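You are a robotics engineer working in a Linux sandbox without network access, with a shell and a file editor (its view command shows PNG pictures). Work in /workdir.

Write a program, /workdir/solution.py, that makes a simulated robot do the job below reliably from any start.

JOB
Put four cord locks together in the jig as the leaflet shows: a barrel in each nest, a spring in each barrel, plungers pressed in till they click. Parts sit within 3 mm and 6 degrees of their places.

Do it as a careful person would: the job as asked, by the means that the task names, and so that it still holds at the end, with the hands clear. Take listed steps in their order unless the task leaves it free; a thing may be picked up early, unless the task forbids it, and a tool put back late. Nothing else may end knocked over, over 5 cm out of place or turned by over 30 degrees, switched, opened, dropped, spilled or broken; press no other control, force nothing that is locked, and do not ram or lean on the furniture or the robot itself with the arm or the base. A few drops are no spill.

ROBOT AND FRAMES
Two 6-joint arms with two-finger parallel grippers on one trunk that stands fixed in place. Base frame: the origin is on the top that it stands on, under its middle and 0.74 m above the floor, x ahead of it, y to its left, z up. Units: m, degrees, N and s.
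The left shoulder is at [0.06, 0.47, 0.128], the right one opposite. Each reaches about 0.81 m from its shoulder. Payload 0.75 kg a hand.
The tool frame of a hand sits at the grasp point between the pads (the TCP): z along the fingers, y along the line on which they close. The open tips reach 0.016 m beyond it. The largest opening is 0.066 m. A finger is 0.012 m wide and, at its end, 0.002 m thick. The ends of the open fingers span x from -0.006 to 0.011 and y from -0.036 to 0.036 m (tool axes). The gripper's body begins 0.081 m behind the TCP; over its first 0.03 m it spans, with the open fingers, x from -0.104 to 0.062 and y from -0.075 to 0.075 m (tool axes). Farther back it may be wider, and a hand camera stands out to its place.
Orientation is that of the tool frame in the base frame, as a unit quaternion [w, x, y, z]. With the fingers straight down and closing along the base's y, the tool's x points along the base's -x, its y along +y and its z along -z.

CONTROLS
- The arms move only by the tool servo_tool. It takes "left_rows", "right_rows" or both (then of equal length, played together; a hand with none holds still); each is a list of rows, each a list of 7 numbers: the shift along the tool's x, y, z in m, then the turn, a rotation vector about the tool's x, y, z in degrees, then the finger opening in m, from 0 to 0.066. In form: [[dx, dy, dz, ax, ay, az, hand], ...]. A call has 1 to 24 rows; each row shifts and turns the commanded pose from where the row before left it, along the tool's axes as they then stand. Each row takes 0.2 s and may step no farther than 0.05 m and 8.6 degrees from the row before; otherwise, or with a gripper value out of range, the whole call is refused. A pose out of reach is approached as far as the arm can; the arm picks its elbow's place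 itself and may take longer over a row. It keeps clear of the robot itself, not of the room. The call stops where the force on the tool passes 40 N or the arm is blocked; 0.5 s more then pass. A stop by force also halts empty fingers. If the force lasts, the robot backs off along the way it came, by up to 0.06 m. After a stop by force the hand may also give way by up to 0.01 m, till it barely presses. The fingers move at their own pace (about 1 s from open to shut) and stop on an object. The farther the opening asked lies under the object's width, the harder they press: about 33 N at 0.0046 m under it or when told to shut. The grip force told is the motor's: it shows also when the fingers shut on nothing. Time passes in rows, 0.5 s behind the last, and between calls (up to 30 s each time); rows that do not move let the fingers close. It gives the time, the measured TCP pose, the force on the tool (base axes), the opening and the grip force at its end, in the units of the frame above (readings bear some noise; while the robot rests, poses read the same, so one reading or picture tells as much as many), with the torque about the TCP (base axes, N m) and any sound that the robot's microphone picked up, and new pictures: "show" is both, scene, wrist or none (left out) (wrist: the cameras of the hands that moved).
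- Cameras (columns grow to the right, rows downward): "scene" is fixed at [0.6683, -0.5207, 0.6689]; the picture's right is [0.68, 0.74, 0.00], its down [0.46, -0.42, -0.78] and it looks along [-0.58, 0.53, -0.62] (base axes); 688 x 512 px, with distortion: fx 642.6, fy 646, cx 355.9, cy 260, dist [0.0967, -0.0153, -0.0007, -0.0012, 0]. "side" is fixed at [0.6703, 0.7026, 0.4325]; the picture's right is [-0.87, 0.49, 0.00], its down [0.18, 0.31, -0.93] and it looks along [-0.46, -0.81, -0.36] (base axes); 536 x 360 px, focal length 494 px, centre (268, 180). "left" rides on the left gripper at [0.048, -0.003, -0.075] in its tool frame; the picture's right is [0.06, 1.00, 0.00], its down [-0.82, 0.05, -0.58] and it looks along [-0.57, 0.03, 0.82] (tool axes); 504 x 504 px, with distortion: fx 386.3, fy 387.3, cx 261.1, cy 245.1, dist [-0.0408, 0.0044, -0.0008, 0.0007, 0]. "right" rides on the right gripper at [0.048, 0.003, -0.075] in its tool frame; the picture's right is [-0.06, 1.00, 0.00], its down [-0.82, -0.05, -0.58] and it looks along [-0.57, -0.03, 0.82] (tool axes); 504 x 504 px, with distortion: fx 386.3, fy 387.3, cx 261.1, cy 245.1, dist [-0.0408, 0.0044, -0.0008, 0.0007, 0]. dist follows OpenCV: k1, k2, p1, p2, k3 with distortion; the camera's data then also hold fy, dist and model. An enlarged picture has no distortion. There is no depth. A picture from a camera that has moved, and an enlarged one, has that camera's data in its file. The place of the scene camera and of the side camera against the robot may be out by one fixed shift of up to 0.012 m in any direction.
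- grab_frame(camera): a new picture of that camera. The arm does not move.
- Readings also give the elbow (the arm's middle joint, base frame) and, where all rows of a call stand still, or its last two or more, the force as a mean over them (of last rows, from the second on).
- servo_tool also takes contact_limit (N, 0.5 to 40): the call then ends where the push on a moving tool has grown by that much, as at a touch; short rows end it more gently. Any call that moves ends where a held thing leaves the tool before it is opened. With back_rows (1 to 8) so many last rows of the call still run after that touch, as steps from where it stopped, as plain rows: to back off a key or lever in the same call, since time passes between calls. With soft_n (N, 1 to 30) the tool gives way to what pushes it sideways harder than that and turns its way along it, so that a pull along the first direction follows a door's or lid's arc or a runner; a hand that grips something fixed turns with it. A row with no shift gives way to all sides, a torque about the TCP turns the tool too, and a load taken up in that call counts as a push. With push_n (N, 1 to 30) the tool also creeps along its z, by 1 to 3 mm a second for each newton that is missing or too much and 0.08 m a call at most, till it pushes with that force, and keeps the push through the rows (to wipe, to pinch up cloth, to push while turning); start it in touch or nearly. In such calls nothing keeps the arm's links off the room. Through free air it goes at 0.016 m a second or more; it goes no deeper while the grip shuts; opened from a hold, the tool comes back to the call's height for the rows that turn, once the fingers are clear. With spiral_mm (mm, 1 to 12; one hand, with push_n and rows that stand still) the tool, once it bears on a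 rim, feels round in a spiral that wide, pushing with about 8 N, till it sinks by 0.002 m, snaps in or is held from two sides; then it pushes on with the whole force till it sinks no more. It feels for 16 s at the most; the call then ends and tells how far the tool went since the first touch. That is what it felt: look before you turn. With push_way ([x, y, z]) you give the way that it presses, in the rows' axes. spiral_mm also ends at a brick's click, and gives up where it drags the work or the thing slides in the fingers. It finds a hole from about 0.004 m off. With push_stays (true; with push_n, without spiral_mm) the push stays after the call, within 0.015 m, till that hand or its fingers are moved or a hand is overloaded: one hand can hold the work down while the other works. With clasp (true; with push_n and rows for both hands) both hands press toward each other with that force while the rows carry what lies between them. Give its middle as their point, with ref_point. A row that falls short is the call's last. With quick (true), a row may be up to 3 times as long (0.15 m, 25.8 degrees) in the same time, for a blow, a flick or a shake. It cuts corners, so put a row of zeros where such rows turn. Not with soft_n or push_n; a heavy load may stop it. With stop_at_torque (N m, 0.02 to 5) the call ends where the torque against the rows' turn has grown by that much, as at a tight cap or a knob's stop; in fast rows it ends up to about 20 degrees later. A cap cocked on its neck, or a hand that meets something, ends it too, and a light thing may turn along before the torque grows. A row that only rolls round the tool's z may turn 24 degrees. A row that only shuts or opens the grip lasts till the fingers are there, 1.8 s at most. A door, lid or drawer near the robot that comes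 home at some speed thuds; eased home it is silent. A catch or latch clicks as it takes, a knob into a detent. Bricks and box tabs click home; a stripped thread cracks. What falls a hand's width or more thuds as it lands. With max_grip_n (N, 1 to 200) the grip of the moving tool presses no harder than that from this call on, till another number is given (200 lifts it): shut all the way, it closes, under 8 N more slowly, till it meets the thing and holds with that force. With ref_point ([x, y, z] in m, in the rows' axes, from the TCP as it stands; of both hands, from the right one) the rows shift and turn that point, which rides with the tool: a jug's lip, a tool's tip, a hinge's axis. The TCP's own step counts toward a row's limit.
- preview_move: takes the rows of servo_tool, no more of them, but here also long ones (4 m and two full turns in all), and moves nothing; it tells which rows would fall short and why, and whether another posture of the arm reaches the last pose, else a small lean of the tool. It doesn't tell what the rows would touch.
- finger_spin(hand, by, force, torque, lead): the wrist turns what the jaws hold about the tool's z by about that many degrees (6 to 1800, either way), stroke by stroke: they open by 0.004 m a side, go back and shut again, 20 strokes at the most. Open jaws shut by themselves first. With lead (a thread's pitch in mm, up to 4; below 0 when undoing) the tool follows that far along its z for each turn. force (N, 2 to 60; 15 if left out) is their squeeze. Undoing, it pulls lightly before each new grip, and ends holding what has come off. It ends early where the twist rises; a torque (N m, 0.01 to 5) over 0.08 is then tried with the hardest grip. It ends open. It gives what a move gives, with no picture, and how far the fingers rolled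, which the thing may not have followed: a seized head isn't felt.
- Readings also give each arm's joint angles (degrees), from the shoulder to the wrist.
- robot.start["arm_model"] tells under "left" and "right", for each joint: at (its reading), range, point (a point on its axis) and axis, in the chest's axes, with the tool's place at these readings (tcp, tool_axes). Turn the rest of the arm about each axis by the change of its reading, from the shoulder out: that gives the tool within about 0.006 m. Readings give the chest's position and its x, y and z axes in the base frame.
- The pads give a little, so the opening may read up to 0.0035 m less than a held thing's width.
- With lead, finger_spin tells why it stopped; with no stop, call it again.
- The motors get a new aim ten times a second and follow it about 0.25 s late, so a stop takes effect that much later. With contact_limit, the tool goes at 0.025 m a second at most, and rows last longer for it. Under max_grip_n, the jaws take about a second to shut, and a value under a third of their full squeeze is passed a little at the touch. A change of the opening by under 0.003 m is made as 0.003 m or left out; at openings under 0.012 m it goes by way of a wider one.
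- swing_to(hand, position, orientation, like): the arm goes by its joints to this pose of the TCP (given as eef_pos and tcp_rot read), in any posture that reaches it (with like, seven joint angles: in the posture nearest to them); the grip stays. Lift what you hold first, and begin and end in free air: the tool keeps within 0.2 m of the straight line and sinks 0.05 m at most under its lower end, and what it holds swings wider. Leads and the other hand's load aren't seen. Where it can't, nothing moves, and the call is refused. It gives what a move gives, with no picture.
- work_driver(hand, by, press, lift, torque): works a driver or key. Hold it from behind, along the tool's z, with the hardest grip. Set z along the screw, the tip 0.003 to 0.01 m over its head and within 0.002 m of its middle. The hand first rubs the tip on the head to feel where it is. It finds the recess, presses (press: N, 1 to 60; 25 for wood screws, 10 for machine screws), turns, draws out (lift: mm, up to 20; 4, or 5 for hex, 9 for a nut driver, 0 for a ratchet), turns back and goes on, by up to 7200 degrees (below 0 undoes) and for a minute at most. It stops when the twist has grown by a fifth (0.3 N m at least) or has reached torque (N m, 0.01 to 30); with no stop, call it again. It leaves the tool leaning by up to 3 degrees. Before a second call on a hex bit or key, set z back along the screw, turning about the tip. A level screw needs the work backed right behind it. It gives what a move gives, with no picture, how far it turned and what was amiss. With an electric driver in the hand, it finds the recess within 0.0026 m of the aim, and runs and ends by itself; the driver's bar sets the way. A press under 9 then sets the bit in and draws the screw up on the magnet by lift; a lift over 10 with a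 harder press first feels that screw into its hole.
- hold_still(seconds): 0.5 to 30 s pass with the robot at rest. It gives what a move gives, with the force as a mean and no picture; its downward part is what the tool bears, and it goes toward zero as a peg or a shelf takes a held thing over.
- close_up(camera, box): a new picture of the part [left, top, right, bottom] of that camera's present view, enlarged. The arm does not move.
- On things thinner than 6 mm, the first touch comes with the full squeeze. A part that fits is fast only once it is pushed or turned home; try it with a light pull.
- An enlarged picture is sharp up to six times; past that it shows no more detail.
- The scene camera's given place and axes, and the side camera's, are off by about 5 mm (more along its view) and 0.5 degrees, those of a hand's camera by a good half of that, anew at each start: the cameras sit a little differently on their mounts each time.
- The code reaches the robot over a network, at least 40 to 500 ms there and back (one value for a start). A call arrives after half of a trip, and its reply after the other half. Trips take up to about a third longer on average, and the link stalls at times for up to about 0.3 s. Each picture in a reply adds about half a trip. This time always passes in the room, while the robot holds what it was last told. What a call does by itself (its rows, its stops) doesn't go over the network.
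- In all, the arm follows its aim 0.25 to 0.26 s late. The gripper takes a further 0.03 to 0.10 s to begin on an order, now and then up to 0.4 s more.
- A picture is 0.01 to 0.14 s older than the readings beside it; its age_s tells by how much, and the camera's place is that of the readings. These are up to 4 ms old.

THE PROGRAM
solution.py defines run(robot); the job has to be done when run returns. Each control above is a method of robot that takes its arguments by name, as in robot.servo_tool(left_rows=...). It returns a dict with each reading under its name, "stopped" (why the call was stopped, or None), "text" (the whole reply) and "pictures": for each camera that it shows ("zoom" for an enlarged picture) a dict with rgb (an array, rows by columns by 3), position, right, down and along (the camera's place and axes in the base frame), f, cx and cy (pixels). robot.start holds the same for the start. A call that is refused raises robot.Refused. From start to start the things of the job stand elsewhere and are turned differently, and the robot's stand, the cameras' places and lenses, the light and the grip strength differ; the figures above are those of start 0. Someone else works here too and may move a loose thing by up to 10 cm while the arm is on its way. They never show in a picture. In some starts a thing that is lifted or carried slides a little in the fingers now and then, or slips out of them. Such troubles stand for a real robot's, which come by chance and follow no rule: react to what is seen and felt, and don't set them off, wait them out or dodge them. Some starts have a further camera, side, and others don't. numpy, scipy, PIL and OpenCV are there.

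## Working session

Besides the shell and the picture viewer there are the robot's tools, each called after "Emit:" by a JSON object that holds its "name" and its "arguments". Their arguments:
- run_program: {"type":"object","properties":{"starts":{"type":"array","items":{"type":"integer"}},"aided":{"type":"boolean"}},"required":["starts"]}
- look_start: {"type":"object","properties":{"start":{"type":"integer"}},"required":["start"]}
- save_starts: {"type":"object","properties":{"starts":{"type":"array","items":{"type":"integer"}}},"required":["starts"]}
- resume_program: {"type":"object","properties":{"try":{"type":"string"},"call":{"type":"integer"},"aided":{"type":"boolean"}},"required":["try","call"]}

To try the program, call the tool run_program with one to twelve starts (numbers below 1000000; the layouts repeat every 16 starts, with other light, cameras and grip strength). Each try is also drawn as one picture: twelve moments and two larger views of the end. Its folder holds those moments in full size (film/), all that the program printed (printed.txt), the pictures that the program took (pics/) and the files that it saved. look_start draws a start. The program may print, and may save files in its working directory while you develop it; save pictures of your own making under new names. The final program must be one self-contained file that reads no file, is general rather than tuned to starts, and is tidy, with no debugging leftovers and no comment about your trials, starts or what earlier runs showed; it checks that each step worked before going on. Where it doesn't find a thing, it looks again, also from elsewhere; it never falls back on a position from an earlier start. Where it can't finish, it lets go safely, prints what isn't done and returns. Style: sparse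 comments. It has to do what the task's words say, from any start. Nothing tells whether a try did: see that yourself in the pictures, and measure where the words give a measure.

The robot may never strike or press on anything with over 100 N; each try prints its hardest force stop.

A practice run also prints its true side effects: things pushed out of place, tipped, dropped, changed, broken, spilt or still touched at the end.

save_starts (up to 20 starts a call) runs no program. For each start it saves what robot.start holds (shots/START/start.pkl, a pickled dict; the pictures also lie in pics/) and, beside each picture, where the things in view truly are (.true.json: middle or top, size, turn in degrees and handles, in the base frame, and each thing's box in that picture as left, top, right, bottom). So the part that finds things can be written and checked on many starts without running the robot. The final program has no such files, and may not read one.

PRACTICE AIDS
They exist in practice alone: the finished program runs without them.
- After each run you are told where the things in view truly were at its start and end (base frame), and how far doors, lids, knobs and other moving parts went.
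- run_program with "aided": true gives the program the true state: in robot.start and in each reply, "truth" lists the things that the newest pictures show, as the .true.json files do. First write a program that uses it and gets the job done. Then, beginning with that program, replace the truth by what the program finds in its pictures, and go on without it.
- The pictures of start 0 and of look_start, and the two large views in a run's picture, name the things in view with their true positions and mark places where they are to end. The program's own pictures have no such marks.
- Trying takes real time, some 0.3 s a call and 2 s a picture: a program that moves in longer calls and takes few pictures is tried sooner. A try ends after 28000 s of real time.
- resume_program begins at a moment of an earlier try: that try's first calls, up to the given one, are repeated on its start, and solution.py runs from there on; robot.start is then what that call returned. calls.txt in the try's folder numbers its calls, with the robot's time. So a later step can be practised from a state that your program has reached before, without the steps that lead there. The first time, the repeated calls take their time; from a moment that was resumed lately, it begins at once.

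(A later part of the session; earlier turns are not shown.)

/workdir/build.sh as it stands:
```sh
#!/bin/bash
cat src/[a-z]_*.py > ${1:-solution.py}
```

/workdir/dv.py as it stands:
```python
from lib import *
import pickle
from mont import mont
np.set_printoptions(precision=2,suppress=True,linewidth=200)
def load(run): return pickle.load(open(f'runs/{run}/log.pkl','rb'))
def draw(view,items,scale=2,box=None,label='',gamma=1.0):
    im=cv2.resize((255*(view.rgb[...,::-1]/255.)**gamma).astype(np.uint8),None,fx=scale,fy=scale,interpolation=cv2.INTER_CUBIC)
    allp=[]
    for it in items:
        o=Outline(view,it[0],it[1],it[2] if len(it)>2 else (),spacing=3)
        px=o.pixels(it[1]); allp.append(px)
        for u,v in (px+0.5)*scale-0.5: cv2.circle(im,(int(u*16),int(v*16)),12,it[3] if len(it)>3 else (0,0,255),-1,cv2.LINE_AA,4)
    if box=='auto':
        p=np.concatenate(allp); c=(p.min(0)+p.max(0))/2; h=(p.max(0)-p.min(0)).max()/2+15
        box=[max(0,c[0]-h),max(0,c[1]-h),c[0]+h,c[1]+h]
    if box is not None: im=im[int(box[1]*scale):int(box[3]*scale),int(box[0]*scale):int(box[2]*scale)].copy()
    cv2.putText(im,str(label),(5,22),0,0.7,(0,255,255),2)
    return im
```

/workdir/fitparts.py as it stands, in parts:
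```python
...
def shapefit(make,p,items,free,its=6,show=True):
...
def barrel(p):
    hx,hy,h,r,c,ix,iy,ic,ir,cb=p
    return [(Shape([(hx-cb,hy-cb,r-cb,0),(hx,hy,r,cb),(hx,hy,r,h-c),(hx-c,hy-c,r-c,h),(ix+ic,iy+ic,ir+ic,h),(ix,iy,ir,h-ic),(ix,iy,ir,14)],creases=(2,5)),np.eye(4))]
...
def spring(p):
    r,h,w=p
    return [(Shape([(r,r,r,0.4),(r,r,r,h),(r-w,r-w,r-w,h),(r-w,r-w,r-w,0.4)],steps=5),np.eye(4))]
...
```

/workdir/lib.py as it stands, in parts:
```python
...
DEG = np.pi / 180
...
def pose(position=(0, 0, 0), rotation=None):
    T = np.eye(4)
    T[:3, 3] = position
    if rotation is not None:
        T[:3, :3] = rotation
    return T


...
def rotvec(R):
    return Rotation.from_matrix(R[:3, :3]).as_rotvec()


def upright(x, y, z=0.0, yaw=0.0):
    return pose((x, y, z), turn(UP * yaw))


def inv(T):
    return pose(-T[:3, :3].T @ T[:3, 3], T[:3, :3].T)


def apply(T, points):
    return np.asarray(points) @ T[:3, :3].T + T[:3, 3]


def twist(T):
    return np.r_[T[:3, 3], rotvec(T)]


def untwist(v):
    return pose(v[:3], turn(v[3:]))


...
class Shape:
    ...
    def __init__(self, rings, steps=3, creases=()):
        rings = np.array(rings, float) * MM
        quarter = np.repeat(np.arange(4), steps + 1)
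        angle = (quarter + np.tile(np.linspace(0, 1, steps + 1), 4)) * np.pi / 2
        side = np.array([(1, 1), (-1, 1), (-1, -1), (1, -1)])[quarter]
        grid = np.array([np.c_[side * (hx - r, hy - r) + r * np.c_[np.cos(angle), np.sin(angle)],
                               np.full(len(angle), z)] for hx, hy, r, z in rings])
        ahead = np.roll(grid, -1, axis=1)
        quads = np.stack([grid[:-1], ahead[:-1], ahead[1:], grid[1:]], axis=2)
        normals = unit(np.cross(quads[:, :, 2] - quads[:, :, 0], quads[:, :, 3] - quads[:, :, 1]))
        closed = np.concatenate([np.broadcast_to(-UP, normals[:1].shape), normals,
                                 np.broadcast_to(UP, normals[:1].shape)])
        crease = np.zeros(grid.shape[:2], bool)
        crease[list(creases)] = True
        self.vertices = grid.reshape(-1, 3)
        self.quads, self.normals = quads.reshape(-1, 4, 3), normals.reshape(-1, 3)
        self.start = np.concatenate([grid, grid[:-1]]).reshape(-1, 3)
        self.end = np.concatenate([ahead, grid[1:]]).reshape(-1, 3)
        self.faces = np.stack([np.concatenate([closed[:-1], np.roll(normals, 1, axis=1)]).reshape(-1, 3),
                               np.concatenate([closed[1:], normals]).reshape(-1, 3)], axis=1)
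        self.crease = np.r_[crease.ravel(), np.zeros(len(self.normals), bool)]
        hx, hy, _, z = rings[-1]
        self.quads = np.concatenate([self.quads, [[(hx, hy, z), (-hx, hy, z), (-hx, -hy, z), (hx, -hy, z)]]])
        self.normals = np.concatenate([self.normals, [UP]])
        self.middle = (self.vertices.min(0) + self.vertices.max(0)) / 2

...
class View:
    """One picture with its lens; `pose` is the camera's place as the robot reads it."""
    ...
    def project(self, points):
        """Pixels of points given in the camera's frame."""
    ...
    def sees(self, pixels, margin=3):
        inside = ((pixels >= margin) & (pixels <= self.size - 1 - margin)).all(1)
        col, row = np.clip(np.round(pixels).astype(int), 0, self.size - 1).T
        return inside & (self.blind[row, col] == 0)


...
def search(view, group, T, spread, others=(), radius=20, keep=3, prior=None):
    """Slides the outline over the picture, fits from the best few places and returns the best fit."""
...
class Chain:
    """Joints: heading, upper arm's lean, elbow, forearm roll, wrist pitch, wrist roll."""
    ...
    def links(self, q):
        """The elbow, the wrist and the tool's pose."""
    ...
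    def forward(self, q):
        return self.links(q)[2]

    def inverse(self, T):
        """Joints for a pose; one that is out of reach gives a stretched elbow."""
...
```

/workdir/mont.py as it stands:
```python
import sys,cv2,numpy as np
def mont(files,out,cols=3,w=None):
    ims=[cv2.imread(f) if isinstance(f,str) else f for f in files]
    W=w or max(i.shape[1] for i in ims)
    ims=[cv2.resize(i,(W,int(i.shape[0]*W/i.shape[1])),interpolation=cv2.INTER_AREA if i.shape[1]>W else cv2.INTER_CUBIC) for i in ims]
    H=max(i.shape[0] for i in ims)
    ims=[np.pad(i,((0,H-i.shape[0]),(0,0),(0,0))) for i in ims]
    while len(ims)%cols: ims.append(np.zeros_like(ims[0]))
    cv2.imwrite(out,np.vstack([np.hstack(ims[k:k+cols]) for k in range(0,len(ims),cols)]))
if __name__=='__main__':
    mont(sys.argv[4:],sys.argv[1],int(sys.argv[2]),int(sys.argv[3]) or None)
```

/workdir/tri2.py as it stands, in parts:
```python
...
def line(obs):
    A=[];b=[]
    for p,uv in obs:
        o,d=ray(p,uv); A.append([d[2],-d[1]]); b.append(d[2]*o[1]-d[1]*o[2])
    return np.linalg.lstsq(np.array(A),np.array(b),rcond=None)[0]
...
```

View /workdir/tmp/a.png

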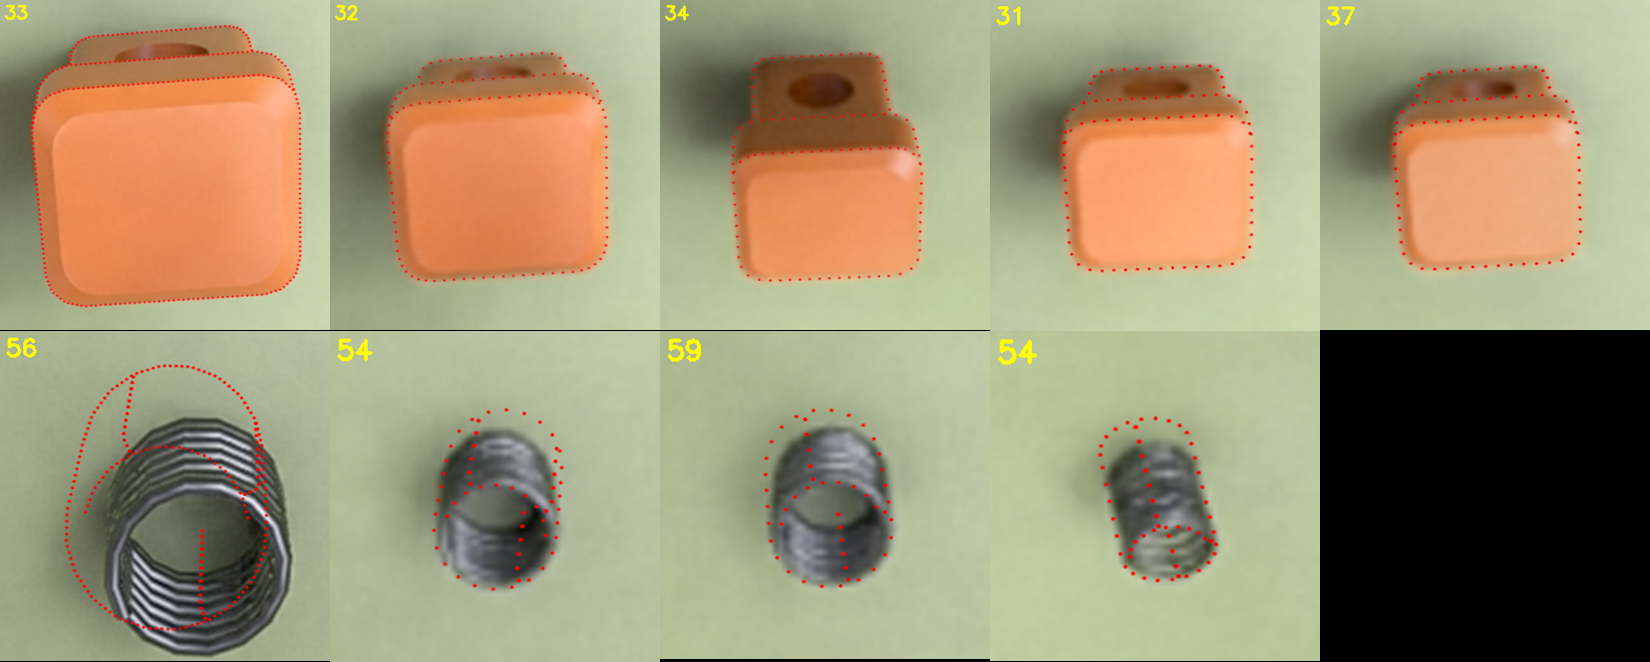

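```bash
cd /workdir; sed -i 's/grid = np.array(\[np.c_\[side \* (hx - r, hy - r) + r/grid = np.array([np.c_[side * (hx - r + 1e-6, hy - r + 1e-6) + r/' src/b_shape.py; ./build.sh lib.py
cat > errmodel.py <<'EOF'
from dv import *
from scipy.optimize import least_squares
st,log=load('004_start2')
things=st['truth']['things'] if isinstance(st['truth'],dict) else st['truth']
def rp(r,h):
    q=r[h+'_tcp_rot']; return pose(r[h+'_eef_pos'],Rotation.from_quat([*q[1:],q[0]]).as_matrix())
MOUNT={}
for h in('left','right'):
    M=[twist(inv(rp(r,h))@View(r['pictures'][h]).pose) for r in log if h in r.get('pictures',{})]
    MOUNT[h]=untwist(np.mean(M,0)); print(h,np.mean(M,0)[:3]*1000,np.mean(M,0)[3:]/DEG,np.std(M,0)[:3]*1000,np.std(M,0)[3:]/DEG)
CH={h:Chain(st['arm_model'][h],np.array(st['chest position'])) for h in MOUNT}
def cam(h,p,read):
    ch=CH[h]; q=ch.inverse(read@inv(MOUNT[h])); e,w,T=ch.links(q)
    out=lambda x:np.hypot(*(x-ch.shoulder)[:2])
    d=p[:6].copy(); d[1]+=p[6]*(out(w)-0.4); d[2]+=p[7]*(out(w)-np.sin(q[1])*ch.upper-0.29)
    return ch.forward(q+d)@MOUNT[h]@untwist(p[8:14])
SIG=np.r_[np.ones(6)*2*DEG,3*DEG,3*DEG,np.ones(3)*0.002,np.ones(3)*0.3*DEG]
obs=[o for o in pickle.load(open('tmp/jigT2.pkl','rb')) if o[0] not in(4,5,23,40,41,49,50)]
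def solve(extra=()):
    def res(x):
        P={'left':x[:14],'right':x[14:28]}; W=upright(*x[28:32]); r=[x[:14]/SIG,x[14:28]/SIG]
        for i,h,T,read,_ in obs: r.append(twist(inv(W)@cam(h,P[h],read)@T@upright(*(inv(T)@[0,0,.12,1])[:1],0)@inv(np.eye(4)))[:6]/np.r_[[.0004]*3,[.2*DEG]*3]-np.r_[(inv(T)@[0,0,.12,1])[0]/.0004,0,0,0,0,0])
        for h,read,T,t in extra:
            X=cam(h,P[h],read)@T; r.append((apply(X,[0,0,.02])-[*t['centre'][:2],.02])/.001)
        return np.concatenate(r)
    s=least_squares(res,np.r_[np.zeros(28),.133,.036,.01,np.pi/2],loss='soft_l1',x_scale=np.r_[SIG,SIG,.01,.01,.01,.01]); x=s.x
    for k,h in enumerate(('left','right')): print(h,'dq',x[14*k:14*k+8]/DEG,'mount',x[14*k+8:14*k+11]*1000,x[14*k+11:14*k+14]/DEG)
    print('jig',x[28:31]*1000,x[31]/DEG,'rms',np.sqrt((s.fun[28:28+6*len(obs)].reshape(-1,6)**2).mean(0))*[.4,.4,.4,.2,.2,.2], s.fun[28+6*len(obs):].reshape(-1,3).std(0) if extra else '')
    return {'left':x[:14],'right':x[14:28]}
from fitparts import barrel,plunger,spring,shapefit
def collect(P,name,make,p,ids):
    items=[]
    for i in ids:
        v=View(list(log[i]['pictures'].values())[0]); h=log[i]['h']
        for t in things:
            if name in t['name']:
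                T=inv(cam(h,P[h],v.pose))@upright(*t['centre'][:2],0,t['yaw']*DEG)
                px=v.project(apply(T,make(p)[0][0].vertices))
                if not v.sees(px,8).all() or np.ptp(px,axis=0).min()<(30 if name!='spring' else 20): continue
                z=v.f[0]>600
                F=search(v,make(p),T,[.004]*3+[.02]*3,radius=90 if z else 35)
                if F.support>(0.3 if z else 0.45): items.append([i,v,F.T,t,F.support])
    return items
P=solve()
B=[12,10.5,32,3,0.6,8.8,7.3,1.1,1.5,0.6];PL=[10.5,9,28,3,1.5,8.5,8.4,6.8,2,0.6]
ib=collect(P,'barrel',barrel,B,[54,57,60,61,62,63,65]); ip=collect(P,'plunger',plunger,PL,[31,32,33,34,36,37])
ex=[(log[x[0]]['h'],x[1].pose,x[2],x[3]) for x in ib+ip]
for P in (P,solve(ex)):
    for (h,read,T,t),x in zip(ex,ib+ip):
        if x[2][2,3]<0.17:
            X=cam(h,P[h],read)@T; print(x[0],h,round(x[4],2),(apply(X,[0,0,.02])-[*t['centre'][:2],.02])*1000,rotvec(X@inv(upright(0,0,0,t['yaw']*DEG)))/DEG)
pickle.dump(P,open('tmp/P.pkl','wb'))
B=shapefit(barrel,B,[x for x in ib if x[1].f[0]>600],[1,3,4,5,6,8]);shapefit(barrel,B,ib,[1,3,4,5,6,8])
S=[6.2,16,1.0]; isp=collect(P,'spring',spring,S,[54,55,56,57,59])
ims=[draw(x[1],[(barrel(B),x[2])],4 if x[1].f[0]<600 else 2,'auto',x[0],0.7) for x in sorted(ib,key=lambda x:x[2][2,3]/x[1].f[0])[:5]]
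for x in isp:
    h=log[x[0]]['h']; print('spring',x[0],x[4],(apply(cam(h,P[h],x[1].pose)@x[2],[0,0,.008])-x[3]['centre'])*1000)
ims+=[draw(x[1],[(spring(S),x[2])],4 if x[1].f[0]<600 else 2,'auto',x[0],0.7) for x in sorted(isp,key=lambda x:x[2][2,3]/x[1].f[0])[:5]]
mont(ims,'tmp/a.png',5,330)
EOF
time python3 errmodel.py
```

```text
left [ 47.84  -1.83 -75.01] [-28.07 -26.44  83.72] [0.28 0.21 0.16] [0.05 0.04 0.03]
right [ 48.26   2.12 -76.28] [-26.85 -28.52  90.29] [0.17 0.25 0.18] [0.05 0.06 0.05]
left dq [-0.8  -0.36 -0.31  0.21 -1.01  3.34 -0.27 -0.3 ] mount [ 2.13  2.33 -2.12] [-0.03  0.07  0.07]
right dq [-1.24 -0.04 -0.47  2.36  1.91 -1.03 -0.05 -1.32] mount [-0.17 -0.47 -2.07] [0.2  0.14 0.07]
jig [123.27  41.23   9.41] 89.4707815243798 rms [0.2  0.25 0.31 0.18 0.22 0.07] 
left dq [-0.39 -0.12 -1.05 -0.09 -0.67  3.51 -0.19 -2.35] mount [ 1.43  0.86 -3.33] [-0.25  0.21  0.16]
right dq [-1.22 -0.27 -0.42  2.11  2.32 -1.24  0.54  0.71] mount [-1.09  0.66 -2.31] [0.36 0.39 0.19]
jig [124.12  39.19  11.42] 89.79519336626136 rms [0.36 0.3  0.29 0.2  0.25 0.08] [1.57 0.82 1.11]
61 left 0.74 [ 2.34  2.74 -1.51] [ 0.03 -0.43 -0.  ]
62 left 0.73 [ 2.41  2.66 -1.64] [-0.06 -0.03  0.11]
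32 right 0.9 [-2.94  2.01 -1.39] [-0.04 -0.55 -0.11]
33 right 0.87 [-3.09  2.07 -0.89] [-0.17 -0.42 -0.17]
61 left 0.74 [1.47 0.07 0.8 ] [ 0.04 -0.44  0.4 ]
62 left 0.73 [ 1.55 -0.    0.67] [-0.05 -0.04  0.51]
32 right 0.9 [-1.75  0.54  0.99] [ 0.13 -0.63  0.29]
33 right 0.87 [-1.91  0.61  1.49] [ 0.   -0.5   0.23]
[12.   10.5  32.    3.38  0.62  8.75  7.13  1.1   1.4   0.6 ] 0.12872002035020724
[12.   10.49 32.    3.4   0.58  8.73  7.13  1.1   1.43  0.6 ] 0.19987407654280231
spring 54 0.6561740071112951 [-0.93 -0.4  -1.31]
spring 54 0.6491970879317034 [ 0.16 -0.44 -1.31]
spring 55 0.7309867036765414 [-0.03 -0.53  0.11]
spring 55 0.7222814939528244 [ 0.38 -0.73 -0.86]
spring 56 0.6795356741214179 [ 1.38 -0.31 -2.99]
spring 57 0.6174539117964601 [-0.56  0.15 -0.31]
spring 57 0.6889711295893227 [ 0.24  0.02 -1.23]
spring 59 0.7851940462028549 [ 0.98 -2.5   0.43]
spring 59 0.6294725138737923 [ 2.13 -1.9   0.  ]
real	0m16.629s
user	0m16.657s
sys	0m0.442s
```

View /workdir/tmp/a.png

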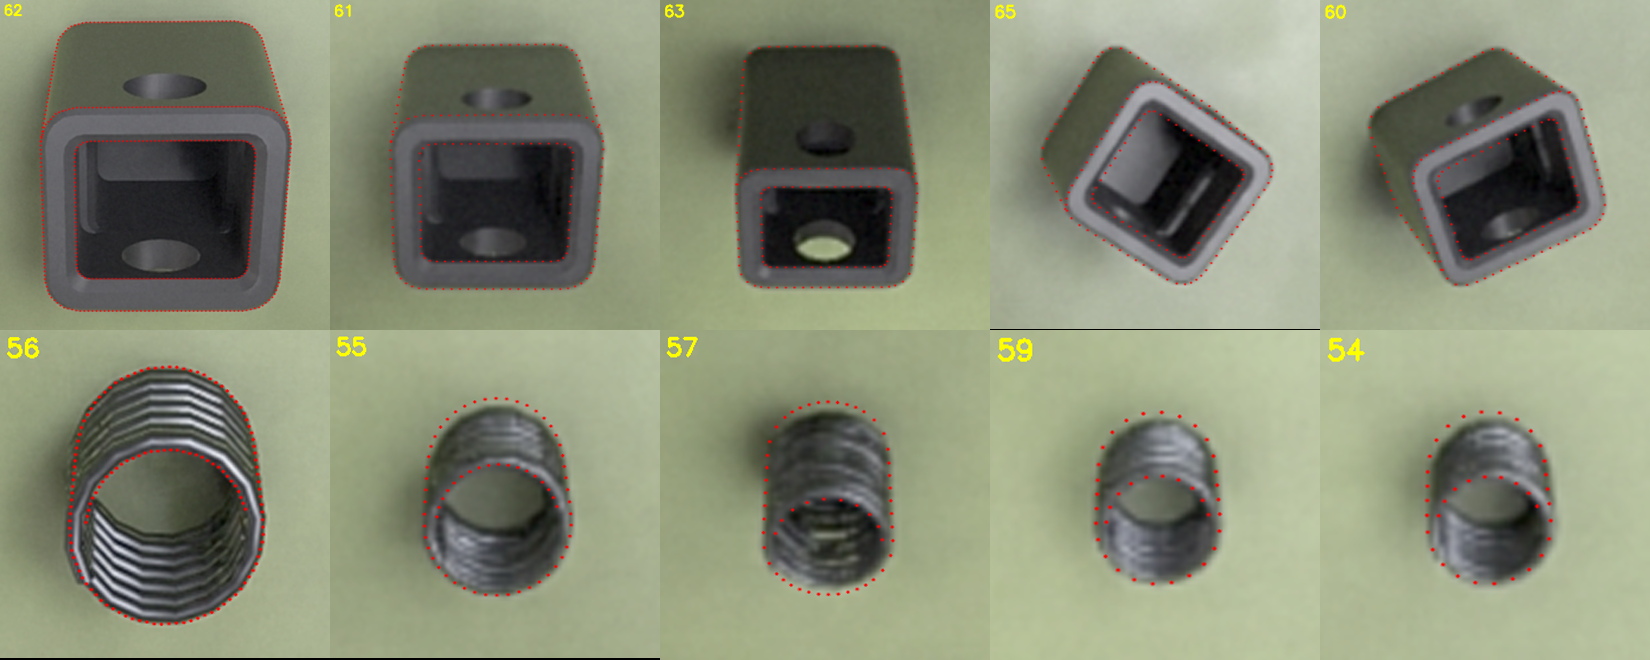

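```bash
cd /workdir
python3 - <<'EOF'
from dv import *
st,log=load('004_start2')
def crop(rgb,box,k,g=0.5):
    im=cv2.resize((255*(rgb[box[1]:box[3],box[0]:box[2],::-1]/255.)**g).astype(np.uint8),None,fx=k,fy=k,interpolation=cv2.INTER_CUBIC)
    for u in range((box[0]//50+1)*50,box[2],50): cv2.putText(im,str(u),(int((u-box[0]+.5)*k),14),0,.45,(0,0,255),1); cv2.line(im,(int((u-box[0]+.5)*k),0),(int((u-box[0]+.5)*k),20),(0,0,255),1)
    for u in range((box[1]//50+1)*50,box[3],50): cv2.putText(im,str(u),(2,int((u-box[1]+.5)*k)),0,.45,(0,0,255),1); cv2.line(im,(0,int((u-box[1]+.5)*k)),(20,int((u-box[1]+.5)*k)),(0,0,255),1)
    return im
a=cv2.imread('runs/003_start3/pics/067_right.png')[...,::-1]
s=cv2.imread('shots/14/pics/000_side.png')[...,::-1]
s1=cv2.imread('shots/3/pics/000_side.png')[...,::-1]
mont([crop(log[4]['pictures']['right']['rgb'],[0,100,504,504],1.6),crop(a,[0,100,504,504],1.6),crop(s,[80,0,480,200],2,0.6),crop(s1,[50,0,350,150],2.68,0.6)],'tmp/a.png',2)
EOF
```

```text
(no output)
```

View /workdir/tmp/a.png

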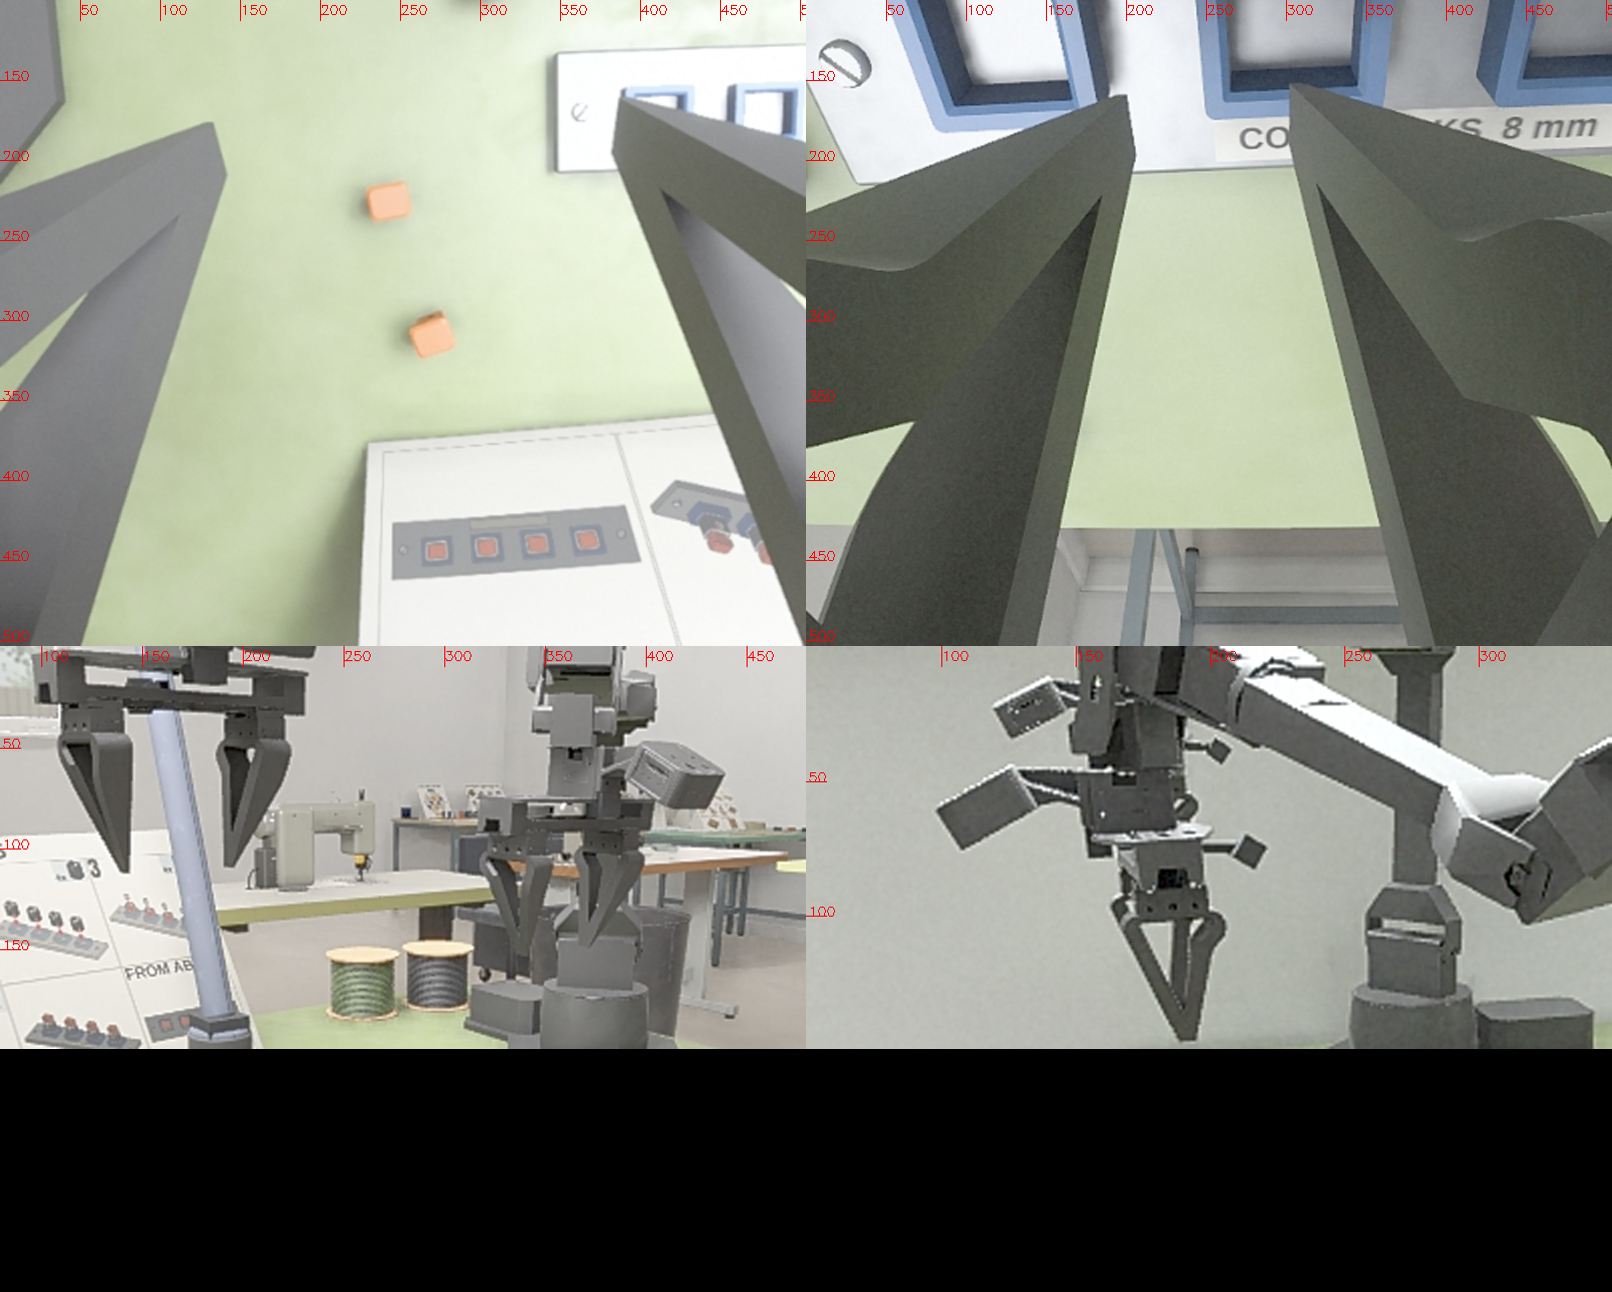

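```bash
cd /workdir && ls -la . src runs && cat build.sh
```

```text
.:
total 128
drwxr-xr-x  8 agent agent  4096 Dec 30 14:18 .
drwxr-xr-x 22 root  root   4096 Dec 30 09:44 ..
-rw-r--r--  1 agent agent   739 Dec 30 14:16 an1.py
-rw-r--r--  1 agent agent    51 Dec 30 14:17 an2.py
-rwxr-xr-x  1 agent agent    51 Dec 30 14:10 build.sh
-rw-r--r--  1 agent agent  1567 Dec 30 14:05 devlib.py
-rw-r--r--  1 agent agent   997 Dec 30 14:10 dv.py
-rw-r--r--  1 agent agent  3901 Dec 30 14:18 errmodel.py
-rw-r--r--  1 agent agent  1105 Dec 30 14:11 errs.py
-rw-r--r--  1 agent agent  2839 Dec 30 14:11 fitjig.py
-rw-r--r--  1 agent agent  3701 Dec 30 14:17 fitparts.py
-rw-r--r--  1 agent agent  1508 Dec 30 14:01 geo0.py
-rw-r--r--  1 agent agent   685 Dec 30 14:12 lags.py
-rw-r--r--  1 agent agent 15008 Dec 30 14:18 lib.py
-rw-r--r--  1 agent agent   656 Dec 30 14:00 mont.py
drwxr-xr-x  2 agent agent  4096 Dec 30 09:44 pics
drwxr-xr-x  8 agent agent  4096 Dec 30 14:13 runs
drwxr-xr-x 18 agent agent  4096 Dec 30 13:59 shots
-rw-r--r--  1 agent agent 18034 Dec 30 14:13 solution.py
drwxr-xr-x  2 agent agent  4096 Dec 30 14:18 src
drwxr-xr-x  3 agent agent  4096 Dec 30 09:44 start0
drwxr-xr-x  2 agent agent  4096 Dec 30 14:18 tmp
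-rw-r--r--  1 agent agent   862 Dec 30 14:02 tri.py
-rw-r--r--  1 agent agent  1555 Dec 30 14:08 tri2.py

runs:
total 32
drwxr-xr-x 8 agent agent 4096 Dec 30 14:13 .
drwxr-xr-x 8 agent agent 4096 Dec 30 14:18 ..
drwxr-xr-x 4 agent agent 4096 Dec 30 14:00 002_start2
drwxr-xr-x 4 agent agent 4096 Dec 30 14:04 003_start3
drwxr-xr-x 4 agent agent 4096 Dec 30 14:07 004_start2
drwxr-xr-x 4 agent agent 4096 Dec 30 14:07 004_start3
drwxr-xr-x 4 agent agent 4096 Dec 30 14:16 005_start2
drwxr-xr-x 4 agent agent 4096 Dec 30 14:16 005_start3

src:
total 32
drwxr-xr-x 2 agent agent 4096 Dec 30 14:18 .
drwxr-xr-x 8 agent agent 4096 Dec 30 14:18 ..
-rw-r--r-- 1 agent agent 1653 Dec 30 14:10 a_geom.py
-rw-r--r-- 1 agent agent 2862 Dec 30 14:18 b_shape.py
-rw-r--r-- 1 agent agent 8640 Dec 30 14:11 c_view.py
-rw-r--r-- 1 agent agent 1853 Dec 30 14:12 d_kin.py
#!/bin/bash
cat src/[a-z]_*.py > ${1:-solution.py}
```

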